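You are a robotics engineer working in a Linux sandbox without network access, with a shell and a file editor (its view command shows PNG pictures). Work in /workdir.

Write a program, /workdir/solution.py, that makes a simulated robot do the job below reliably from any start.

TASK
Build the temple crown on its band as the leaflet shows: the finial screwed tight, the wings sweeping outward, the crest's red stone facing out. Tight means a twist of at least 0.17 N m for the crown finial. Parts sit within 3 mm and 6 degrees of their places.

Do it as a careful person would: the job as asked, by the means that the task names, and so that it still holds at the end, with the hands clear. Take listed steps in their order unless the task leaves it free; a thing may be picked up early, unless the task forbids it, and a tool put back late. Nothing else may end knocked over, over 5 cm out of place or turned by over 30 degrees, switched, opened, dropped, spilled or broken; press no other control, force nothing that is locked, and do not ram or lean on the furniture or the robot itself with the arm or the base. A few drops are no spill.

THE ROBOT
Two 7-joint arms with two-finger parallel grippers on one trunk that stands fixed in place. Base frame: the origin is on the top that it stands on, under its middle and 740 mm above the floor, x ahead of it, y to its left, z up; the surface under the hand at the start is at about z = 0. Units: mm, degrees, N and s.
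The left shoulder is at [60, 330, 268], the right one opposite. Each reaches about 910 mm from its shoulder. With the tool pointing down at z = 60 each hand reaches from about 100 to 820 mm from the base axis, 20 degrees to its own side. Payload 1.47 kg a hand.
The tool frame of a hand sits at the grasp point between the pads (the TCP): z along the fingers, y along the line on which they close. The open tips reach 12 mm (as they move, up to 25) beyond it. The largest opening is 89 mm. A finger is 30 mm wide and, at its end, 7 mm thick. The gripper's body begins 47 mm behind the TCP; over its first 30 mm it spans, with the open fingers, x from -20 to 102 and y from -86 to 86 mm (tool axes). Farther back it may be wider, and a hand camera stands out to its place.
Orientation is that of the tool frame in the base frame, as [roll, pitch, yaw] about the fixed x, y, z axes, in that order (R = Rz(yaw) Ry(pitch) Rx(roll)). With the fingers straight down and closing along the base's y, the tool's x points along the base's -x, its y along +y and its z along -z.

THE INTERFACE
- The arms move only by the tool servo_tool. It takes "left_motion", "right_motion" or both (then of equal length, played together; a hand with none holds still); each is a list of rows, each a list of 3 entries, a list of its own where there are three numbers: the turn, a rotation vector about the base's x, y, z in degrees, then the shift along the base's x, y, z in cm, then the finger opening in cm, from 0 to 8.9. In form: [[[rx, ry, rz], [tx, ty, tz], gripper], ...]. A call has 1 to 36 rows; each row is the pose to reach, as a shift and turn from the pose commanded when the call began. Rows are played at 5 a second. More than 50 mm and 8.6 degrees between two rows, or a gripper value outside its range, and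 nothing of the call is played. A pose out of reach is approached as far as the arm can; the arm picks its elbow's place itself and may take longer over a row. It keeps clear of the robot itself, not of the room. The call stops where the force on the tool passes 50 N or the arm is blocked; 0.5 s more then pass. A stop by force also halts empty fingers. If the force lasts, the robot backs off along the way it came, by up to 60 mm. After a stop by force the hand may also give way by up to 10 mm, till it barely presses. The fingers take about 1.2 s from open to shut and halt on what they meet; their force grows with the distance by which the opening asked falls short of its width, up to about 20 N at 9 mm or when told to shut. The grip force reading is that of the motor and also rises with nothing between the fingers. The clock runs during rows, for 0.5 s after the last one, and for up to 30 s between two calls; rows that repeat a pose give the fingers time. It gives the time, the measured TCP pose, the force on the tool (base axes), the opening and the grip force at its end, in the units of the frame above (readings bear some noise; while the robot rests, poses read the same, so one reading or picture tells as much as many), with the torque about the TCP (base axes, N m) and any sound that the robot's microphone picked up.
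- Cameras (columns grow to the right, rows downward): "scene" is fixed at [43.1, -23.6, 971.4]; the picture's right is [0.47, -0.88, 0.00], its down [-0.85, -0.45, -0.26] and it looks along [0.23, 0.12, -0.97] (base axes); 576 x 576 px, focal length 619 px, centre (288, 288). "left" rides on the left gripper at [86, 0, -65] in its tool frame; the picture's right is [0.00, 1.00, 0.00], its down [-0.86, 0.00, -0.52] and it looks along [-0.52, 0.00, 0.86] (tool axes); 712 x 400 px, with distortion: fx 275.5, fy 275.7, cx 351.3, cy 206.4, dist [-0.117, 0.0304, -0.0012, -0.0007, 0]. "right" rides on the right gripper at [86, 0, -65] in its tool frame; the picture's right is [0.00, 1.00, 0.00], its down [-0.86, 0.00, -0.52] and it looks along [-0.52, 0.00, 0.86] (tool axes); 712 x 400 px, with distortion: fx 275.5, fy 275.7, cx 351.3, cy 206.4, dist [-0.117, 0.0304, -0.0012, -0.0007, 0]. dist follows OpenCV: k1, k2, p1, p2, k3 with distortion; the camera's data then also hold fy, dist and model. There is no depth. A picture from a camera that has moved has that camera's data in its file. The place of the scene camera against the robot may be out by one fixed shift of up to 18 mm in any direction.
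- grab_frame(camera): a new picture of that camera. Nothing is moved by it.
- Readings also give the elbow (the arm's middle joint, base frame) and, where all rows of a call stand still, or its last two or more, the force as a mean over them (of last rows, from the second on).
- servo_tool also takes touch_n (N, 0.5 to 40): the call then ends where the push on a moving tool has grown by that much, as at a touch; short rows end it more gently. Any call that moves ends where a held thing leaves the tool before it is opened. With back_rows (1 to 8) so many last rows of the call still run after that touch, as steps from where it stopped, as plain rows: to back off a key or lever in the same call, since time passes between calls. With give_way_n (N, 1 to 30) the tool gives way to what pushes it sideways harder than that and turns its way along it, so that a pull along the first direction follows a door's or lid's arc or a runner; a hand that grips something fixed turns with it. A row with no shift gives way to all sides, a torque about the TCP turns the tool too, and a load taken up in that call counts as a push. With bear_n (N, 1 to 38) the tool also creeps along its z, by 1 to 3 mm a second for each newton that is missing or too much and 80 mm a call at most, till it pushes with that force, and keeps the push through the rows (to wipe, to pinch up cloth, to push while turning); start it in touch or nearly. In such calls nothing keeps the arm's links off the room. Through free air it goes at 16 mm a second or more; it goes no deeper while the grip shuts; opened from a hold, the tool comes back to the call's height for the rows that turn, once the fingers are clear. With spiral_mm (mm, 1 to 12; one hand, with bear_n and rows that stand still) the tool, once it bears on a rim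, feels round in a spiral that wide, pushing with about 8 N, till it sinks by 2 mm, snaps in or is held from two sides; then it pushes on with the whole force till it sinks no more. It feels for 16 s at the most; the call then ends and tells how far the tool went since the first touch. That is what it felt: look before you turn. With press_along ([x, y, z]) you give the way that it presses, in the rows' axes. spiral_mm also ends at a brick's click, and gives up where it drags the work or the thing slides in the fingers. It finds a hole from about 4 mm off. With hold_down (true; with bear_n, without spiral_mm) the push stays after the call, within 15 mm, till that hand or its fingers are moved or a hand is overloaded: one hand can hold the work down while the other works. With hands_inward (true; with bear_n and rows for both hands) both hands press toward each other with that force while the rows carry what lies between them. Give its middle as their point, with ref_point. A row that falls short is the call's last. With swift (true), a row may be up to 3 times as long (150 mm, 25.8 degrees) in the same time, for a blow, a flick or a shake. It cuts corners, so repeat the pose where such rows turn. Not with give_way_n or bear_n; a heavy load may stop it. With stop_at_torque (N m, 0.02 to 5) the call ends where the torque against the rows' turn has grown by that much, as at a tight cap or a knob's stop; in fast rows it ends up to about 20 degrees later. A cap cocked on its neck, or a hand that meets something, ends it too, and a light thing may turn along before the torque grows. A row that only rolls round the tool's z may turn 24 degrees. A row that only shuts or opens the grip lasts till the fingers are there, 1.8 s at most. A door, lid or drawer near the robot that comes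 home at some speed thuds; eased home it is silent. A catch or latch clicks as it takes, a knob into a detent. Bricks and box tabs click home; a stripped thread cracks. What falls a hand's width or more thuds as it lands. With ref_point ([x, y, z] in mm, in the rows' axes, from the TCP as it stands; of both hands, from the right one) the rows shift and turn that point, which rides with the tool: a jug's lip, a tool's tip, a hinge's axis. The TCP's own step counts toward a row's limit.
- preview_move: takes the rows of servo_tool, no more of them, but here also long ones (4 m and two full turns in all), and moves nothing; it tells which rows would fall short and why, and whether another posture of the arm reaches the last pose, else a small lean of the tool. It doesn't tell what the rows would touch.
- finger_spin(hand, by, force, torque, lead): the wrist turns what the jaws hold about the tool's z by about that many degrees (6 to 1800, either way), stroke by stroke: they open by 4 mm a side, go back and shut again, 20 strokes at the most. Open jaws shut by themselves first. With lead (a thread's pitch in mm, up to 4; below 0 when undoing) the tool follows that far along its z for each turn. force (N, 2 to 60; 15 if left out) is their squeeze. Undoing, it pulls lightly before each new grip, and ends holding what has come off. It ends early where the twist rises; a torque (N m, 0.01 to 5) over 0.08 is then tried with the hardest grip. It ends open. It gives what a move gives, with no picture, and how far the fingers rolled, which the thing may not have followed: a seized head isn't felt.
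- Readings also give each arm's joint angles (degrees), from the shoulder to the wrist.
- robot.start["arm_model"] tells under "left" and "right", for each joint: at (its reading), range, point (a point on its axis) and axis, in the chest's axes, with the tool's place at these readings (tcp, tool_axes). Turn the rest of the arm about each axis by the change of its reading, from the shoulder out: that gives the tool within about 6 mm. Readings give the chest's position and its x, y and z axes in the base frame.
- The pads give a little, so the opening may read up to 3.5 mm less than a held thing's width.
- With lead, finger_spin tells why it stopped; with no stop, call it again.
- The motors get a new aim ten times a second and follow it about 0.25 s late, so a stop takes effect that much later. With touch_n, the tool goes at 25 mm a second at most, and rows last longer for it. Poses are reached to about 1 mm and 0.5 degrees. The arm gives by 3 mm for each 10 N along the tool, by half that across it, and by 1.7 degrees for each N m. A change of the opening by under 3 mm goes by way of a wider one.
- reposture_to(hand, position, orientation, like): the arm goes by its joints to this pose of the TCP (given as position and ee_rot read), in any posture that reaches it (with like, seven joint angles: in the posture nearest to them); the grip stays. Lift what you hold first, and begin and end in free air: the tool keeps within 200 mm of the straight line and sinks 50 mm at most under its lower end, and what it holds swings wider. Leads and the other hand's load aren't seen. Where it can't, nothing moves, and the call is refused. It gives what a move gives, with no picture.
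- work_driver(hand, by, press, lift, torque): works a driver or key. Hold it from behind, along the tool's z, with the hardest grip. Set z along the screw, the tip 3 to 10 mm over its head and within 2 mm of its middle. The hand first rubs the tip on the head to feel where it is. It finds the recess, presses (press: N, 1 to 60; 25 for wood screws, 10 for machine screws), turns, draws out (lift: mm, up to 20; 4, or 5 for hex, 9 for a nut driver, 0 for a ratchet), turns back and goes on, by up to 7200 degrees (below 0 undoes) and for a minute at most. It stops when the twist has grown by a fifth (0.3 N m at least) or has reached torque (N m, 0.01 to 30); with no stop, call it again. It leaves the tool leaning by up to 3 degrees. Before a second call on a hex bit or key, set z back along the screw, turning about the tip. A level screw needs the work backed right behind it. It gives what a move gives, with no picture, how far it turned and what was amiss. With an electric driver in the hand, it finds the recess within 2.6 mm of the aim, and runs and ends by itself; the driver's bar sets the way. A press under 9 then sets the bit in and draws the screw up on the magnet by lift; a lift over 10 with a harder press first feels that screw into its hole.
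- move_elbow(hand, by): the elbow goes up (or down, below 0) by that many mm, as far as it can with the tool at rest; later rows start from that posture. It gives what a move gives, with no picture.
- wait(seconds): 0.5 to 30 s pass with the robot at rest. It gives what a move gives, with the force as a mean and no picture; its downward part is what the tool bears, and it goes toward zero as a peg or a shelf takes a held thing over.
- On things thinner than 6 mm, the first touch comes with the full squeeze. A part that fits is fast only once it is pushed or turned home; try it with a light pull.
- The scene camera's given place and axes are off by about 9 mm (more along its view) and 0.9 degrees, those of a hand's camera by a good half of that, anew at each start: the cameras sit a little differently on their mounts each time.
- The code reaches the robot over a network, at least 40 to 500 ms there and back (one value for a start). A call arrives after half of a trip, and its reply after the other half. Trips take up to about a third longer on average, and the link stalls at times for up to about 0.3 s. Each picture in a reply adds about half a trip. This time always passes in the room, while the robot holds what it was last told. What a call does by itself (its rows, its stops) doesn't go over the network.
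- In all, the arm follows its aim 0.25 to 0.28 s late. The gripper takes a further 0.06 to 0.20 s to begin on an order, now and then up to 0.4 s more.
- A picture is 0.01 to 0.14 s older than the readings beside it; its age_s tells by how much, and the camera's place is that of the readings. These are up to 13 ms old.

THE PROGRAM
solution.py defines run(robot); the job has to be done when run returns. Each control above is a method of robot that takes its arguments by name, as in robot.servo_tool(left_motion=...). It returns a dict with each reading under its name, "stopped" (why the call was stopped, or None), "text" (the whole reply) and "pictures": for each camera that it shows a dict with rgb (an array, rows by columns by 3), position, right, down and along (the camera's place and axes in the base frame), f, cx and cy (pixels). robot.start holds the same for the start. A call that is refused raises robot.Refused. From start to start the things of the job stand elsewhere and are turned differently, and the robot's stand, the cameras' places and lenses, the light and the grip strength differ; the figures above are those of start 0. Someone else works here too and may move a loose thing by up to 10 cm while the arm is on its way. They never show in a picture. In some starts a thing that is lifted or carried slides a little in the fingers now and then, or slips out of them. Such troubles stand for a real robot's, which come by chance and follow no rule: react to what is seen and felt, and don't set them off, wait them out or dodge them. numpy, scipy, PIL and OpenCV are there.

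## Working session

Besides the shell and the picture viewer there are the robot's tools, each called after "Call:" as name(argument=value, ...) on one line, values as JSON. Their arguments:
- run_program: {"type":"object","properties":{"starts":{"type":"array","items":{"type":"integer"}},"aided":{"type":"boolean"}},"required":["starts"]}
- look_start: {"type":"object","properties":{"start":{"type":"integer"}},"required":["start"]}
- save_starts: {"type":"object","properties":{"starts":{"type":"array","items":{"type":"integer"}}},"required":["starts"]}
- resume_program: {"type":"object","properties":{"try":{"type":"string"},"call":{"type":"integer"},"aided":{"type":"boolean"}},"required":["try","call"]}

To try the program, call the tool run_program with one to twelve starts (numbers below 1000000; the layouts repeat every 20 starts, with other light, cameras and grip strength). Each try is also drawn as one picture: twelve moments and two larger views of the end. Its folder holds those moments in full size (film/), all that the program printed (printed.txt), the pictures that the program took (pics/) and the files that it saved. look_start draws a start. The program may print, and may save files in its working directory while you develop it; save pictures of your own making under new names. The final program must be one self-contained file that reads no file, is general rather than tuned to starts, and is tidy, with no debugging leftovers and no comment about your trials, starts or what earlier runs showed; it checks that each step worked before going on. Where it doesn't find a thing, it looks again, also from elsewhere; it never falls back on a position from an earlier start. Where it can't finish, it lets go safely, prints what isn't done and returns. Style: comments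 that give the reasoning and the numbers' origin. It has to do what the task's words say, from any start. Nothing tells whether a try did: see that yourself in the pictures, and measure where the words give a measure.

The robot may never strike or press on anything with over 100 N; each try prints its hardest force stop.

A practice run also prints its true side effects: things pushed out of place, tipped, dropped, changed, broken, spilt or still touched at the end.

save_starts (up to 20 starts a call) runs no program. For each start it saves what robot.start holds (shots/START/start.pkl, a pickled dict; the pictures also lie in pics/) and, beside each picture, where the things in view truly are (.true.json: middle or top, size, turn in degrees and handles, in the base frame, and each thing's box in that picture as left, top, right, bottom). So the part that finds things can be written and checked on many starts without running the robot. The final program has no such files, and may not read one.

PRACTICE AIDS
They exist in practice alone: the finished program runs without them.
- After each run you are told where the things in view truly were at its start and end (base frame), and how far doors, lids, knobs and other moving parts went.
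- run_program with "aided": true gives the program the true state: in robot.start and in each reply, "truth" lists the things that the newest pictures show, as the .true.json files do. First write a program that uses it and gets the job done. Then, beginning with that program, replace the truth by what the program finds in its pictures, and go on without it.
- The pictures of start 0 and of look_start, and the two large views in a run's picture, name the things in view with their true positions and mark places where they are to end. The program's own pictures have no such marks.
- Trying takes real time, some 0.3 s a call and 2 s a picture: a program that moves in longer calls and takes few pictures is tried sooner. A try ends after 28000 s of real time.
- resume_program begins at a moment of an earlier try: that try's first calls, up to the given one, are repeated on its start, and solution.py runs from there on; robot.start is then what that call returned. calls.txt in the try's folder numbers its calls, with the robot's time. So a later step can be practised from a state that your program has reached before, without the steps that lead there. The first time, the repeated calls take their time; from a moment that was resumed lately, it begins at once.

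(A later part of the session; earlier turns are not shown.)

View /workdir/view/scenes0.png

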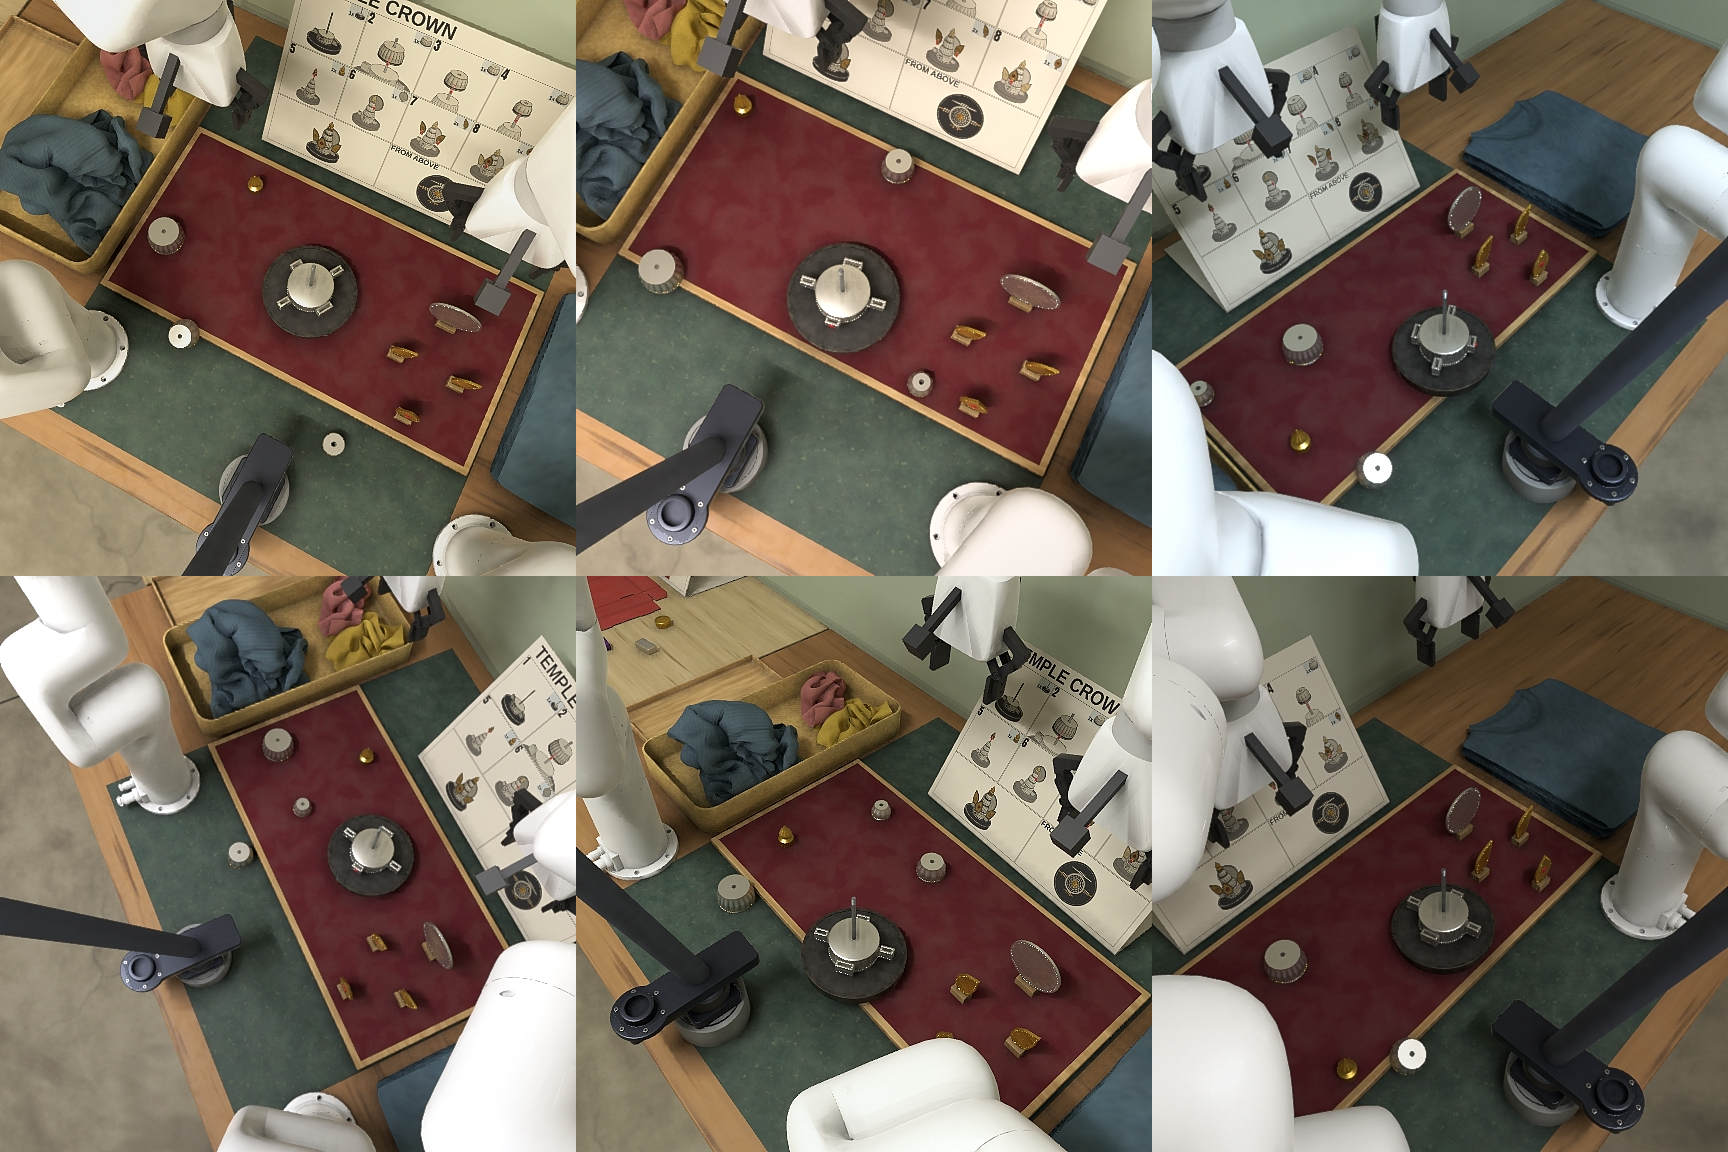

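View /workdir/view/scenes6.png

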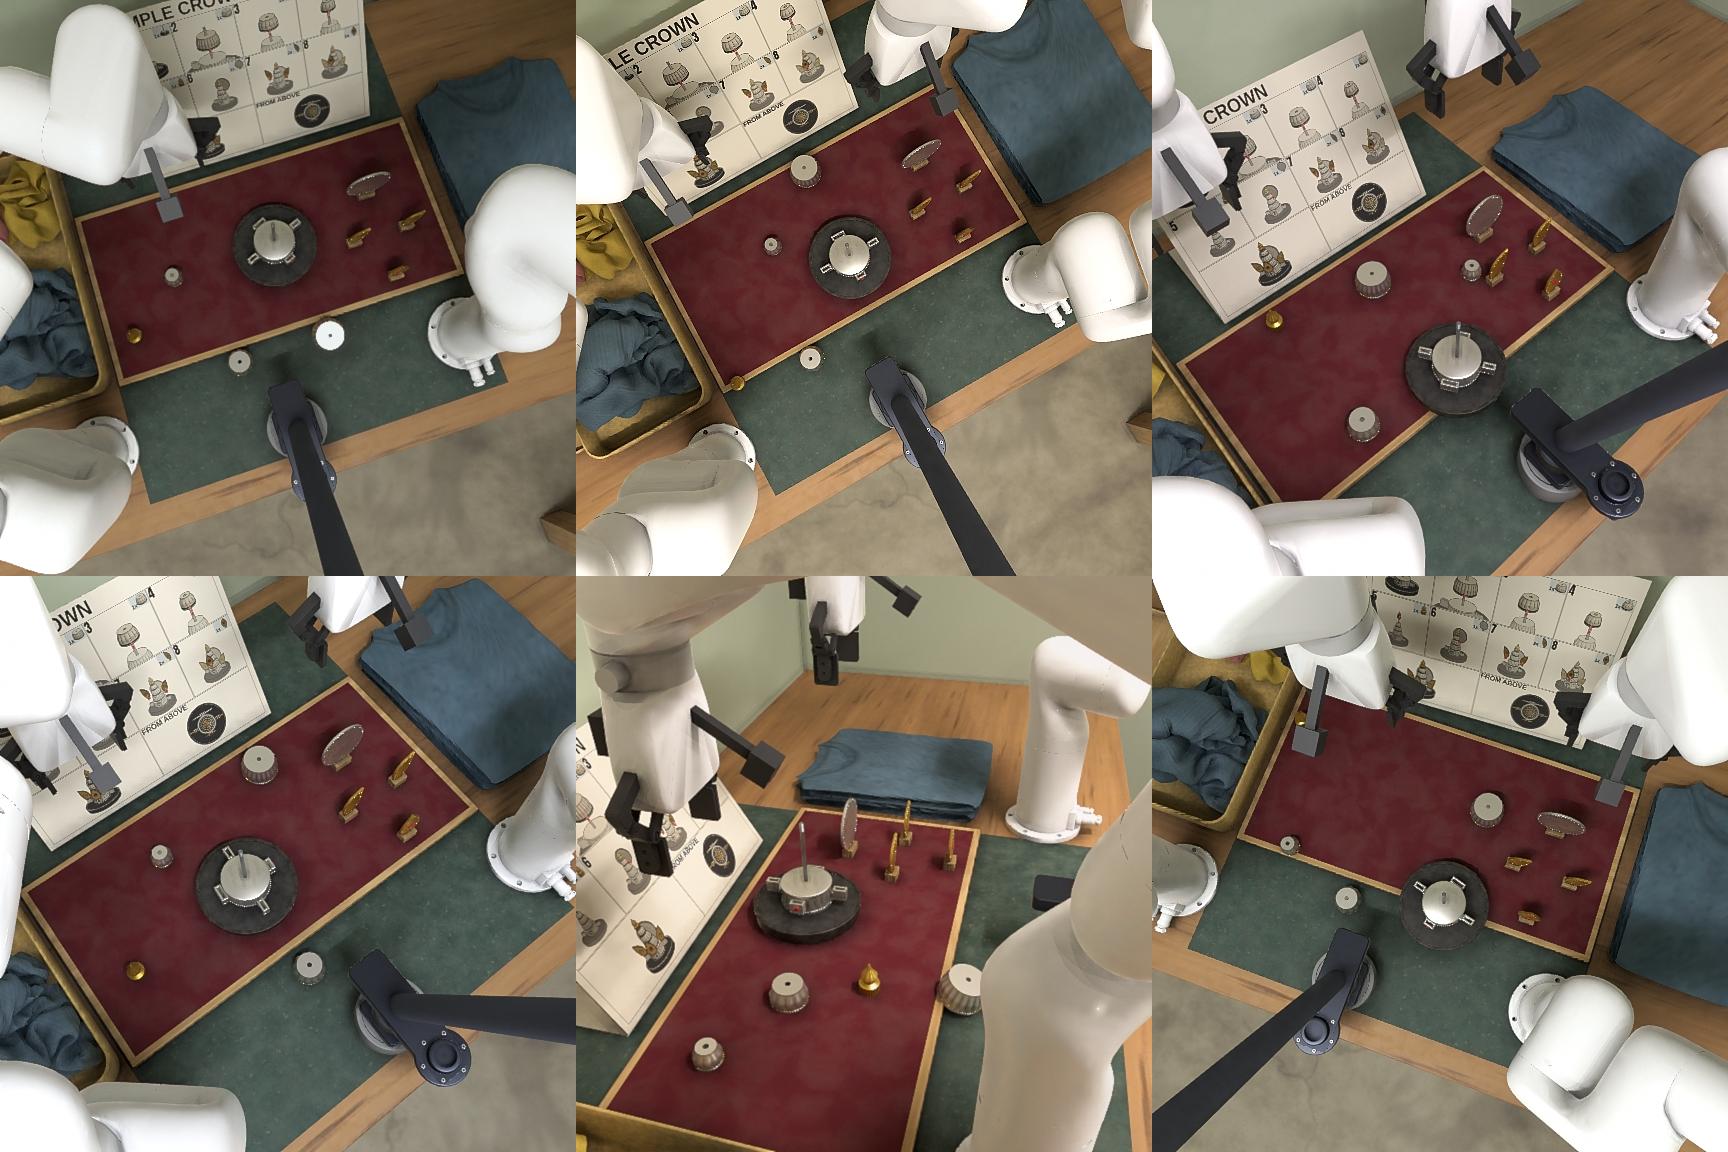

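View /workdir/view/scenes12.png

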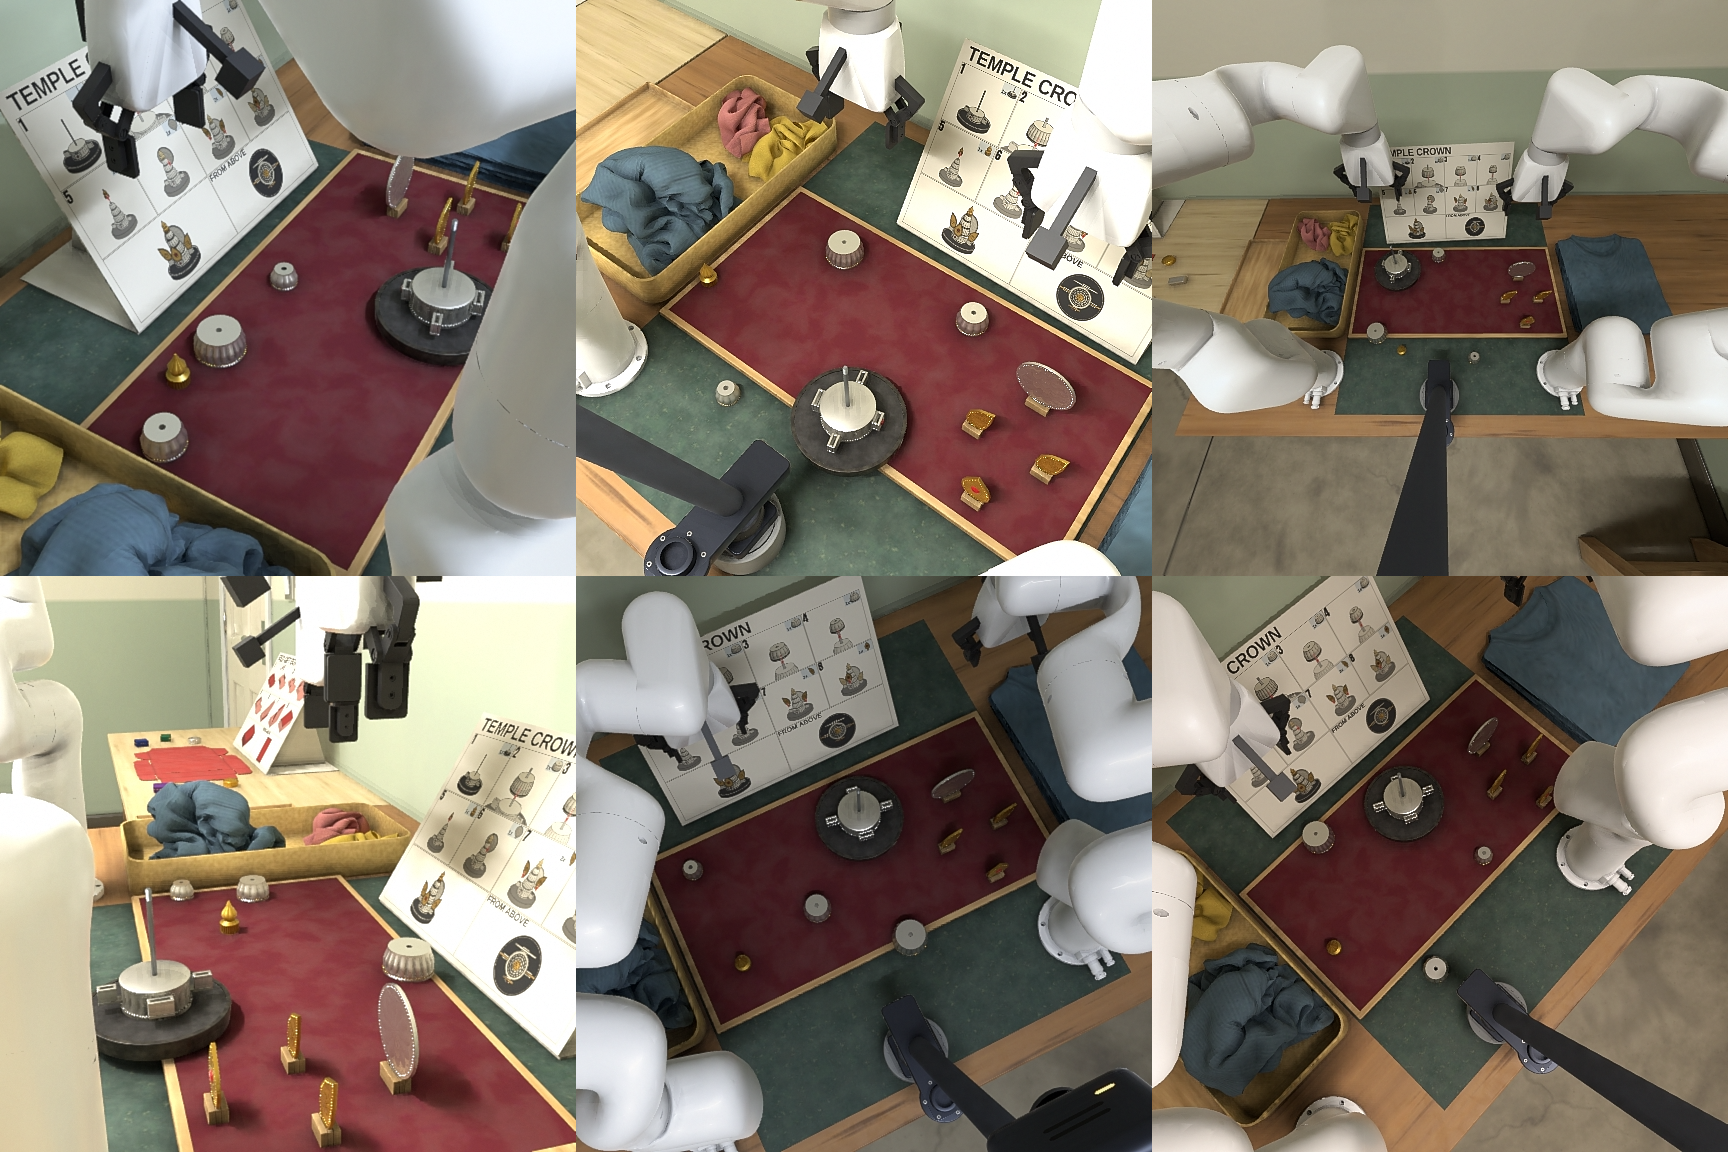

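```bash
cd /workdir; mkdir -p dev; cat > dev/base.py <<'E'
import numpy as np, cv2, pickle, os, time
from scipy.spatial.transform import Rotation as Rot

def rz(a): return Rot.from_euler('z',a,degrees=True).as_matrix()
def ry(a): return Rot.from_euler('y',a,degrees=True).as_matrix()
def rx(a): return Rot.from_euler('x',a,degrees=True).as_matrix()
DOWN=np.diag([-1.,1,-1])
CAM=np.array([86.,0,-65])
class Bot:
    def __init__(s,robot):
        s.r=robot; s.last=robot.start; s.grip={h:min(89,robot.start[h+'_width']) for h in('left','right')}; s.n=0
    def pose(s,h):
        return np.array(s.last[h+'_position'],float),Rot.from_euler('xyz',s.last[h+'_ee_rot'],degrees=True).as_matrix()
    def rows(s,h,p,R,g,step=40,astep=8):
        p0,R0=s.pose(h); d=np.array(p)-p0; w=Rot.from_matrix(R@R0.T).as_rotvec(degrees=True)
        n=int(max(1,np.ceil(np.linalg.norm(d)/step),np.ceil(np.linalg.norm(w)/astep)))
        return [[(w*k/n).tolist(),(d*k/n/10).tolist(),g/10] for k in range(1,n+1)]
    def go(s,h,p=None,R=None,g=None,step=40,astep=8,hold=0,**kw):
        p0,R0=s.pose(h)
        if p is None:p=p0
        if R is None:R=R0
        if g is not None: s.grip[h]=g
        while True:
            rows=s.rows(h,p,R,s.grip[h],step,astep)
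            rows+= [rows[-1]]*hold
            s.last=s.r.servo_tool(**{h+'_motion':rows[:36]},**kw)
            if len(rows)<=36 or s.last['stopped']: break
        p1,R1=s.pose(h)
        print('go',h,np.round(p,1),'->',p1,'err',np.round(p1-p,1),round(Rot.from_matrix(R1@R.T).magnitude()*57.3,2),'F',s.last[h+'_contact_force'],'w',s.last[h+'_width'],s.last['stopped'],'t',s.last['clock'])
        return s.last
    def snap(s,c,name):
        r=s.r.grab_frame(camera=c); p=r['pictures'][c]
        p=dict(p); p['tool']=s.pose(c) if c!='scene' else None; p['truth']=r.get('truth')
        pickle.dump(p,open(name+'.pkl','wb')); cv2.imwrite(name+'.png',p['rgb'][:,:,::-1]); return p
    def lookat(s,h,target,R,dist,**kw):
        along=R@np.array([-.516,0,.8565]); return s.go(h,np.array(target)-along*dist-R@CAM,R,**kw)
E
cat > dev/e1.py <<'E'
def run(robot):
    print(os.getcwd(), os.listdir('.'), os.path.exists('/workdir/dev'))
    b=Bot(robot)
    r=b.go('left',[350,330,330]); print(r['text']); print(r.keys(), r['pictures'].keys())
    R=ry(-30)@DOWN
    for i,(y,z) in enumerate([(-50,190),(50,190),(150,190),(150,110),(50,110),(-50,110),(-50,50),(130,50)]):
        x=520+z*0.48
        b.lookat('right',[x,y,z-20],R,210 if z>60 else 230); b.snap('right',f'leaf{i}')
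    b.go('right',[350,-150,300],DOWN)
    print(robot.preview_move(right_motion=[[[0,0,0],[-30,10,-25],8.9]])['text'])
E
cat dev/base.py dev/e1.py > solution.py
```

```text
(no output)
```

Call:
run_program(starts=[0], aided=true)

```text
start 0: the program ran to its end; ended at 22 s after 19 calls; force stops 0; side effects: none; picture: runs/003_start0/film.png
truly, at the start (base frame, mm): bedded crown band middle [300.0, 64.0, 85.0], turned 149.0 degrees; large crown tier middle [276.0, 313.0, 28.0], turned 8.0 degrees; medium crown tier middle [148.0, 207.0, 21.0], turned -132.0 degrees; small crown tier middle [109.0, -74.0, 12.0], turned -55.0 degrees; round crown fan middle [355.0, -150.0, 60.0], turned -90.0 degrees; leaf crest middle [195.0, -150.0, 48.0], turned -90.0 degrees; crown wing middle [275.0, -105.0, 46.0], turned -90.0 degrees; crown wing middle [275.0, -205.0, 46.0], turned -90.0 degrees; crown finial middle [423.0, 228.0, 33.0], turned 144.0 degrees; red work board middle [320.0, 50.0, 13.0], turned -90.0 degrees; blue work t-shirt middle [299.0, 490.0, 50.0]; crown leaflet middle [610.0, 56.0, 133.0], turned -89.0 degrees; yellow polishing cloth middle [541.0, 441.0, 20.0]; washing basket middle [385.0, 494.0, 30.0], turned -90.0 degrees; folded blue t-shirt middle [345.0, -436.0, 29.0], turned -90.0 degrees; pink polishing cloth middle [539.0, 544.0, 27.0]
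truly, at the end (base frame, mm): bedded crown band middle [300.0, 64.0, 85.0], turned 149.0 degrees; large crown tier middle [276.0, 313.0, 28.0], turned 8.0 degrees; medium crown tier middle [148.0, 207.0, 21.0], turned -132.0 degrees; small crown tier middle [109.0, -74.0, 12.0], turned -55.0 degrees; round crown fan middle [355.0, -150.0, 60.0], turned -90.0 degrees; leaf crest middle [195.0, -150.0, 48.0], turned -90.0 degrees; crown wing middle [275.0, -105.0, 46.0], turned -90.0 degrees; crown wing middle [275.0, -205.0, 46.0], turned -90.0 degrees; crown finial middle [423.0, 228.0, 33.0], turned 144.0 degrees; blue work t-shirt middle [299.0, 490.0, 50.0]; red work board middle [320.0, 50.0, 13.0], turned -90.0 degrees; washing basket middle [385.0, 494.0, 30.0], turned -90.0 degrees; yellow polishing cloth middle [541.0, 441.0, 20.0]; crown leaflet middle [610.0, 56.0, 133.0], turned -89.0 degrees; folded blue t-shirt middle [345.0, -436.0, 29.0], turned -90.0 degrees; folded blue t-shirt middle [359.0, -434.0, 9.0], turned -91.0 degrees
9 None t 1.4
clock: 1.4
left_position: [349.1, 329.5, 330.3]
left_ee_rot: [-179.9, 0.1, -180.0]
left_contact_force: [0.7, -0.6, 0.0]
left_wrist_torque: [0.01, -0.01, 0.01]
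left_width: 88.9
left_grasp_force: 0.1
left_joint angles: [30.5, -40.7, -20.7, 132.3, -13.3, 86.5, -164.7]
left_elbow: [-62.9, 426.2, 521.8]
right_position: [371.4, -124.5, 313.0]
right_ee_rot: [180.0, 0.0, -180.0]
right_contact_force: [0.6, 0.0, 0.1]
right_wrist_torque: [-0.02, 0.0, -0.03]
right_width: 88.9
right_grasp_force: 0.1
right_joint angles: [49.3, -21.3, -13.2, 123.5, -4.9, 77.3, -142.0]
right_elbow: [30.8, -381.5, 560.4]
left joints allow a turn about the tool's z of: [80.0, -360.0]
chest position: [-0.0, 0.2, 267.9]
chest axes: [[1.0, 0.0, 0.0], [0.0, 1.0, 0.0], [0.0, 0.0, 1.0]]
dict_keys(['stopped', 'text', 'clock', 'left_position', 'left_ee_rot', 'left_contact_force', 'left_wrist_torque', 'left_width', 'left_grasp_force', 'left_joint angles', 'left_elbow', 'right_position', 'right_ee_rot', 'right_contact_force', 'right_wrist_torque', 'right_width', 'right_grasp_force', 'right_joint angles', 'right_elbow', "left joints allow a turn about the tool's z of", 'chest position', 'chest axes', 'truth', 'pictures']) dict_keys([])
go right [534.4 -50.  258.3] -> [534.1 -51.  259.8] err [-0.3 -1.   1.5] 0.32 F [-0.2, -0.3, -0.8] w 88.9 None t 3.3
go right [534.4  50.  258.3] -> [533.8  51.2 256.8] err [-0.6  1.2 -1.5] 0.4 F [-0.7, 0.3, 0.5] w 88.9 None t 5.5
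go right [534.4 150.  258.3] -> [535.9 149.4 257.3] err [ 1.5 -0.6 -1. ] 0.59 F [0.1, 0.6, 0.2] w 88.9 None t 7.5
go right [496.  150.  178.3] -> [495.5 150.6 178.9] err [-0.5  0.6  0.6] 0.63 F [0.8, 0.2, 0.4] w 88.9 None t 9.7
go right [496.   50.  178.3] -> [497.8  49.5 177.7] err [ 1.8 -0.5 -0.6] 0.37 F [0.2, 0.2, 0.4] w 88.9 None t 12.0
go right [496.  -50.  178.3] -> [493.2 -49.9 179. ] err [-2.8  0.1  0.7] 0.22 F [0.0, -0.3, 0.4] w 88.9 None t 14.1
go right [449.7 -50.  128. ] -> [452.9 -49.1 131. ] err [3.2 0.9 3. ] 0.33 F [0.6, -0.3, 1.0] w 88.9 None t 16.0
go right [449.7 130.  128. ] -> [448.2 130.8 123.9] err [-1.5  0.8 -4.1] 0.57 F [0.7, 0.5, 0.3] w 88.9 None t 18.4
go right [ 350 -150  300] -> [ 348.8 -150.1  300.1] err [-1.2 -0.1  0.1] 0.58 F [-0.5, 0.6, 0.8] w 88.9 None t 21.8
right hand would fall short: row 1 (row 1: the arm would meet the robot's body; short by 20.0 mm and 0.0 degrees; no clear posture reaches the last pose from here; it does with the tool turned by [21.0, 21.0, 0.0] degrees about the base axes)
```

```bash
cd /workdir; ls runs/003_start0 runs/003_start0/*/ .; head -3 runs/003_start0/printed.txt; cat runs/003_start0/calls.txt | head; python3 -c "
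import cv2,numpy as np
ims=[cv2.imread(f'runs/003_start0/leaf{i}.png')[::-1,::-1] for i in range(8)]
cv2.imwrite('view/a.png',np.vstack([np.hstack(ims[i:i+2]) for i in (0,2,4,6)]))
"
```

```text
.:
dev
pics
runs
shots
solution.py
start0
tab.py
view

runs/003_start0:
calls.txt
film
film.png
leaf0.pkl
leaf0.png
leaf1.pkl
leaf1.png
leaf2.pkl
leaf2.png
leaf3.pkl
leaf3.png
leaf4.pkl
leaf4.png
leaf5.pkl
leaf5.png
leaf6.pkl
leaf6.png
leaf7.pkl
leaf7.png
pics
printed.txt
solution.py

runs/003_start0/film/:
00_0s.png
01_0s.png
02_6s.png
03_6s.png
04_6s.png
05_12s.png
06_12s.png
07_19s.png
08_19s.png
09_19s.png
10_22s.png
11_22s.png

runs/003_start0/pics/:
000_left.json
000_left.png
000_right.json
000_right.png
000_scene.json
000_scene.png
003_right.json
003_right.png
006_right.json
006_right.png
008_right.json
008_right.png
010_right.json
010_right.png
013_right.json
013_right.png
015_right.json
015_right.png
017_right.json
017_right.png
020_right.json
020_right.png
/workdir/runs/003_start0 ['.link', 'solution.py', 'printed.txt', 'pics'] True
go left [350 330 330] -> [349.1 329.5 330.3] err [-0.9 -0.5  0.3] 0.14 F [0.7, -0.6, 0.0] w 88.9 None t 1.4
clock: 1.4
1 1.4 s servo_tool
2 3.3 s servo_tool
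3 3.7 s grab_frame
4 5.5 s servo_tool
5 5.9 s grab_frame
6 7.5 s servo_tool
7 8.0 s grab_frame
8 9.7 s servo_tool
9 10.1 s grab_frame
10 12.0 s servo_tool
```

View /workdir/view/a.png

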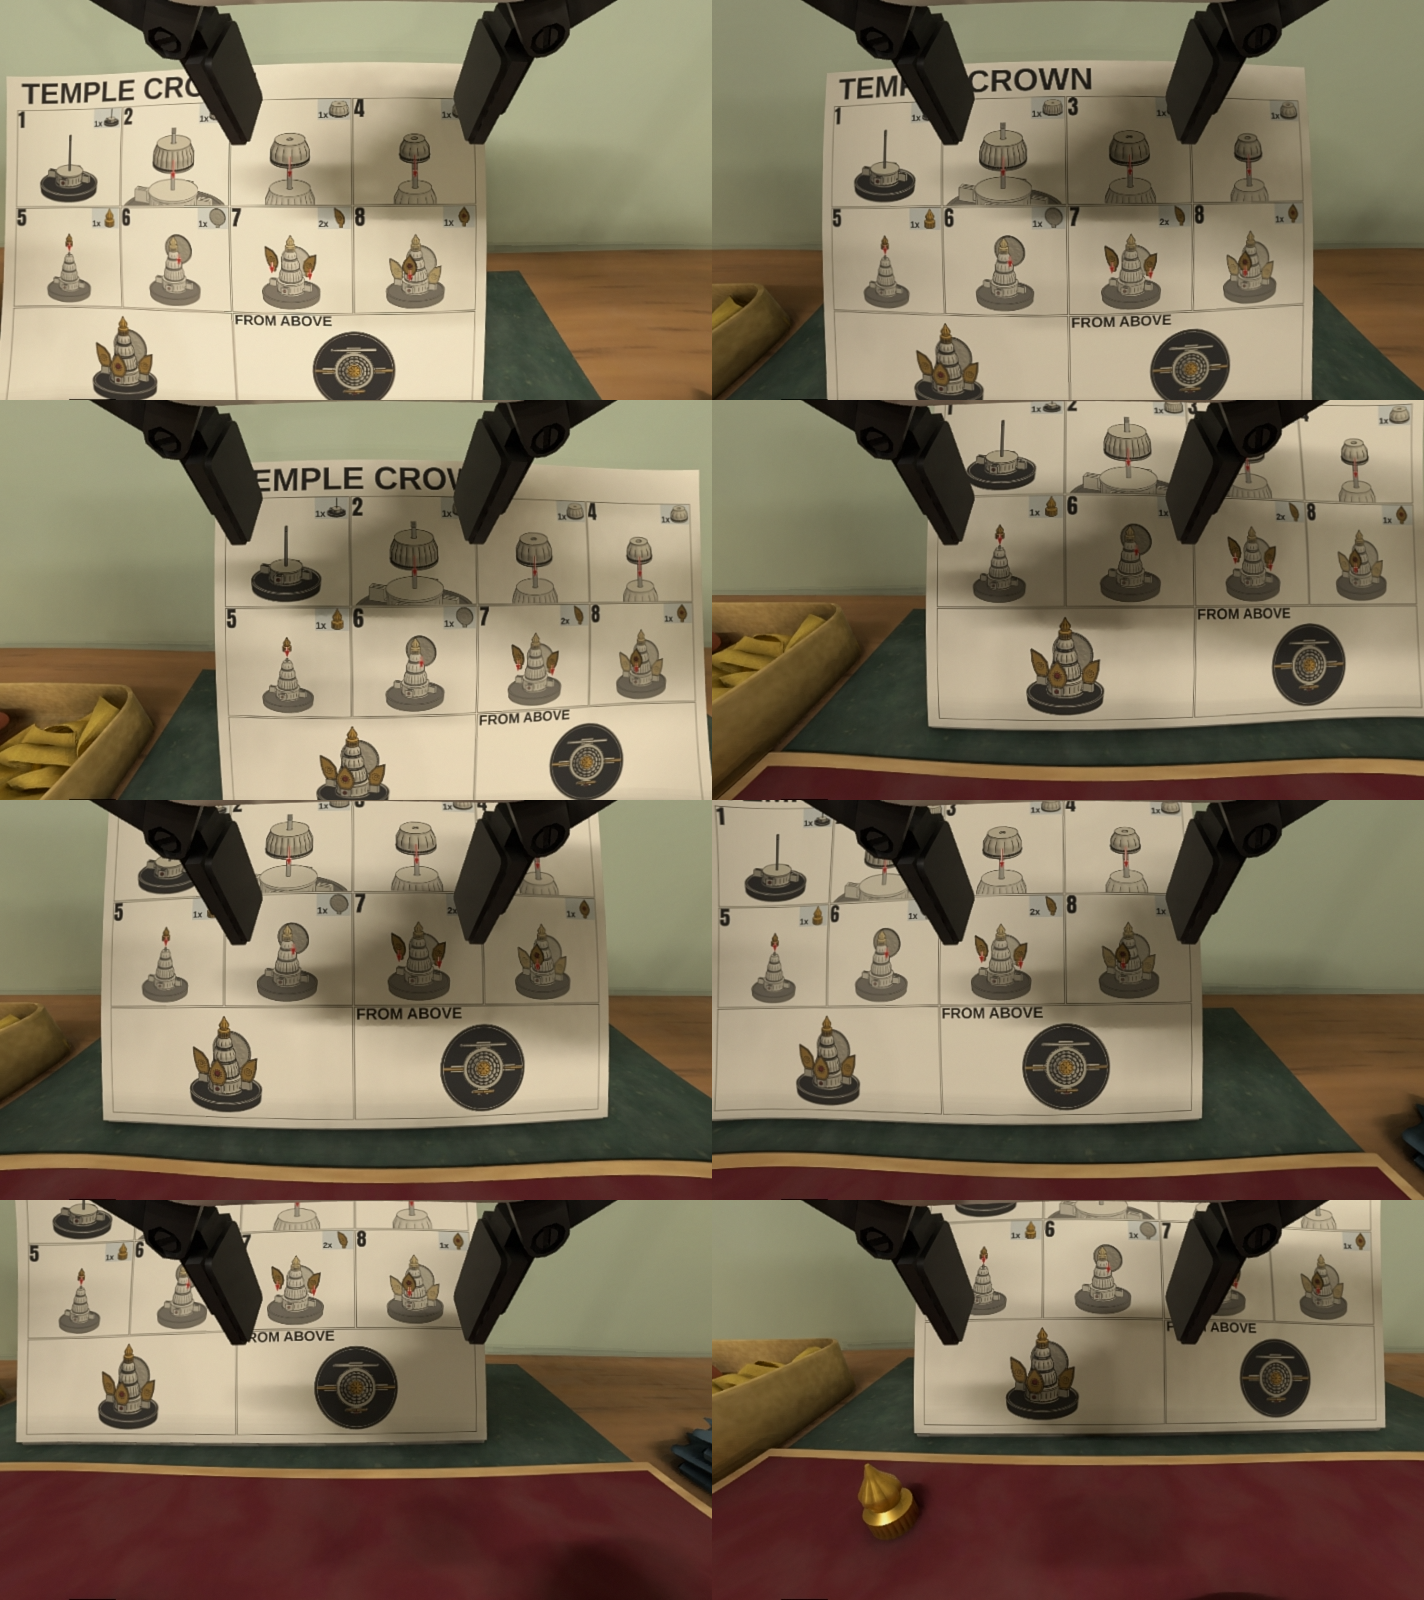

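```bash
cd /workdir; cat > dev/e2.py <<'E'
def run(robot):
    b=Bot(robot)
    r=b.go('left',[350,400,330])
    R=ry(-30)@DOWN
    for i,(y,z) in enumerate([(-45,50),(160,50),(0,125),(-100,125)]):
        x=525+z*0.6
        b.lookat('right',[x-20,y,z+15],R,175,hold=3); b.snap('right',f'leaf{i}')
    b.go('right',[350,-50,300],DOWN)
    k=0
    for yaw in (0,60,120,-60,-120):
        R=rz(yaw)@DOWN
        b.lookat('right',[300,64,60],R,260,hold=3); b.snap('right',f'band{k}');k+=1
    b.go('right',[350,-50,300],DOWN)
    R=ry(31)@DOWN
    b.lookat('right',[300,64,60],R,240,hold=3); b.snap('right',f'band{k}');k+=1
    b.go('right',[350,-50,300],DOWN)
    k=0
    for t in ([355,-150,60],[275,-105,50],[275,-205,50],[195,-150,50]):
        b.lookat('right',t,DOWN,185,hold=3); b.snap('right',f'plate{k}');k+=1
    for t in ([355,-150,60],[275,-105,50],[275,-205,50]):
        b.lookat('right',t,ry(-25)@DOWN,215,hold=3); b.snap('right',f'plate{k}');k+=1
    b.go('right',[350,-150,300],DOWN)
    b.go('right',[350,-300,300],DOWN)
    k=0
    for t in ([423,228,33],[276,313,30],[148,207,21]):
        b.lookat('left',t,DOWN,150,hold=3); b.snap('left',f'part{k}');k+=1
E
cat dev/base.py dev/e2.py > solution.py
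```

```text
(no output)
```

Call:
run_program(starts=[0], aided=true)

```text
start 0: the program ran to its end; ended at 80 s after 46 calls; force stops 0; side effects: work tee is still touched; picture: runs/004_start0/film.png
truly, at the start (base frame, mm): bedded crown band middle [300.0, 64.0, 85.0], turned 149.0 degrees; large crown tier middle [276.0, 313.0, 28.0], turned 8.0 degrees; medium crown tier middle [148.0, 207.0, 21.0], turned -132.0 degrees; small crown tier middle [109.0, -74.0, 12.0], turned -55.0 degrees; round crown fan middle [355.0, -150.0, 60.0], turned -90.0 degrees; leaf crest middle [195.0, -150.0, 48.0], turned -90.0 degrees; crown wing middle [275.0, -105.0, 46.0], turned -90.0 degrees; crown wing middle [275.0, -205.0, 46.0], turned -90.0 degrees; crown finial middle [423.0, 228.0, 33.0], turned 144.0 degrees; red work board middle [320.0, 50.0, 13.0], turned -90.0 degrees; blue work t-shirt middle [299.0, 490.0, 50.0]; crown leaflet middle [610.0, 56.0, 133.0], turned -89.0 degrees; yellow polishing cloth middle [541.0, 441.0, 20.0]; washing basket middle [385.0, 494.0, 30.0], turned -90.0 degrees; folded blue t-shirt middle [345.0, -436.0, 29.0], turned -90.0 degrees; pink polishing cloth middle [539.0, 544.0, 27.0]
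truly, at the end (base frame, mm): bedded crown band middle [300.0, 64.0, 85.0], turned 149.0 degrees; large crown tier middle [276.0, 313.0, 28.0], turned 8.0 degrees; medium crown tier middle [148.0, 207.0, 21.0], turned -132.0 degrees; small crown tier middle [109.0, -74.0, 12.0], turned -55.0 degrees; round crown fan middle [355.0, -150.0, 60.0], turned -90.0 degrees; leaf crest middle [195.0, -150.0, 48.0], turned -90.0 degrees; crown wing middle [275.0, -105.0, 46.0], turned -90.0 degrees; crown wing middle [275.0, -205.0, 46.0], turned -90.0 degrees; crown finial middle [423.0, 228.0, 33.0], turned 144.0 degrees; red work board middle [320.0, 50.0, 13.0], turned -90.0 degrees; folded blue t-shirt middle [345.0, -436.0, 29.0], turned -90.0 degrees; folded blue t-shirt middle [359.0, -434.0, 9.0], turned -91.0 degrees; blue work t-shirt middle [299.0, 490.0, 50.0]; washing basket middle [385.0, 494.0, 30.0], turned -90.0 degrees
 F [0.1, 0.2, 0.3] w 88.9 None t 13.6
go right [350 -50 300] -> [350.  -51.9 300.5] err [ 0.  -1.9  0.5] 0.37 F [0.5, -0.1, -0.1] w 88.9 None t 16.3
go right [251.8  64.  217.7] -> [250.1  66.  218.8] err [-1.7  2.   1.1] 0.24 F [0.2, 0.1, 0.2] w 88.9 None t 18.8
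go right [275.9  22.3 217.7] -> [278.8  22.  216.7] err [ 2.9 -0.3 -1. ] 0.42 F [-0.3, -0.7, 0.6] w 88.9 None t 22.6
go right [324.1  22.3 217.7] -> [312.4  21.4 218.7] err [-11.7  -0.9   1. ] 14.3 F [-0.1, 0.4, -1.0] w 88.9 None t 26.3
go right [275.9 105.7 217.7] -> [275.7 106.1 216.5] err [-0.2  0.4 -1.2] 0.24 F [-0.3, -0.7, 0.4] w 88.9 None t 33.3
go right [324.1 105.7 217.7] -> [323.6 105.7 217.5] err [-0.5 -0.  -0.2] 0.22 F [0.7, -0.2, 0.3] w 88.9 None t 37.0
go right [350 -50 300] -> [350.1 -50.1 301. ] err [ 0.1 -0.1  1. ] 0.36 F [-1.1, 0.5, 1.1] w 88.9 None t 41.7
go right [340.  64. 200.] -> [339.3  64.3 198.6] err [-0.7  0.3 -1.4] 0.45 F [0.4, -0.4, -0.1] w 88.9 None t 44.0
go right [350 -50 300] -> [351.9 -52.1 300.7] err [ 1.9 -2.1  0.7] 0.45 F [0.2, -0.7, -0.1] w 88.9 None t 46.4
go right [ 345.5 -150.   153.5] -> [ 342.2 -149.6  154.3] err [-3.3  0.4  0.8] 0.14 F [-0.3, 0.1, 1.0] w 88.9 None t 48.9
go right [ 265.5 -105.   143.5] -> [ 266.9 -103.3  143. ] err [ 1.4  1.7 -0.5] 0.14 F [0.6, -0.3, 0.2] w 88.9 None t 51.6
go right [ 265.5 -205.   143.5] -> [ 265.1 -205.9  143.4] err [-0.4 -0.9 -0.1] 0.32 F [-0.4, -0.5, 0.1] w 88.9 None t 54.2
go right [ 185.5 -150.   143.5] -> [ 187.  -148.6  143.1] err [ 1.5  1.4 -0.4] 0.28 F [0.4, 0.2, -0.8] w 88.9 None t 56.9
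go right [ 282.  -150.   157.4] -> [ 282.2 -151.2  158.1] err [ 0.2 -1.2  0.7] 0.42 F [-0.2, 0.3, 0.3] w 88.9 None t 59.8
go right [ 202.  -105.   147.4] -> [ 202.4 -104.5  146.7] err [ 0.4  0.5 -0.7] 0.43 F [-0.7, 0.3, 0.9] w 88.9 None t 62.5
go right [ 202.  -205.   147.4] -> [ 200.8 -204.7  147.6] err [-1.2  0.3  0.2] 0.28 F [-0.5, -0.4, -0.5] w 88.9 None t 65.2
go right [ 350 -150  300] -> [ 350.1 -149.3  302.2] err [0.1 0.7 2.2] 0.37 F [-0.3, -0.3, -0.5] w 88.9 None t 67.9
go right [ 350 -300  300] -> [ 351.4 -302.5  299.4] err [ 1.4 -2.5 -0.6] 0.51 F [0.2, 0.3, 0.6] w 88.9 None t 69.6
go left [431.6 228.   96.5] -> [433.4 227.1  96.1] err [ 1.8 -0.9 -0.4] 0.0 F [-0.6, -0.1, -0.5] w 88.9 None t 72.8
go left [284.6 313.   93.5] -> [285.5 313.   92.8] err [ 0.9  0.  -0.7] 0.0 F [-0.9, 0.6, 0.2] w 88.9 None t 75.8
go left [156.6 207.   84.5] -> [156.1 206.7  84.2] err [-0.5 -0.3 -0.3] 0.1 F [-0.1, 0.0, 0.3] w 88.9 None t 78.9
```

```bash
cd /workdir; cat > mont.py <<'E'
import sys,cv2,numpy as np
# mont.py out cols flip(0/1) scale crop(x0,y0,x1,y1|-) files...
out,cols,flip,sc,crop=sys.argv[1],int(sys.argv[2]),int(sys.argv[3]),float(sys.argv[4]),sys.argv[5]
ims=[]
for f in sys.argv[6:]:
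    im=cv2.imread(f)
    if crop!='-':
        x0,y0,x1,y1=map(int,crop.split(',')); im=im[y0:y1,x0:x1]
    if flip: im=im[::-1,::-1]
    im=cv2.resize(im,None,fx=sc,fy=sc,interpolation=cv2.INTER_CUBIC if sc>1 else cv2.INTER_AREA)
    cv2.putText(im,f.split('/')[-1][:-4],(3,12),0,.45,(0,255,255),1)
    ims.append(im)
H=max(i.shape[0] for i in ims);W=max(i.shape[1] for i in ims)
ims=[np.pad(i,((0,H-i.shape[0]),(0,W-i.shape[1]),(0,0))) for i in ims]
while len(ims)%cols: ims.append(ims[0]*0)
cv2.imwrite('view/'+out+'.png',np.vstack([np.hstack(ims[i:i+cols]) for i in range(0,len(ims),cols)]))
E
R=runs/004_start0; python3 mont.py a 2 1 2 180,50,530,350 $R/leaf*.png;  python3 mont.py b 3 1 2.4 230,60,470,310 $R/band*.png; python3 mont.py c 4 1 2.2 260,90,440,320 $R/plate*.png;  python3 mont.py d 3 1 2.5 250,100,450,320 $R/part*.png
```

```text
(no output)
```

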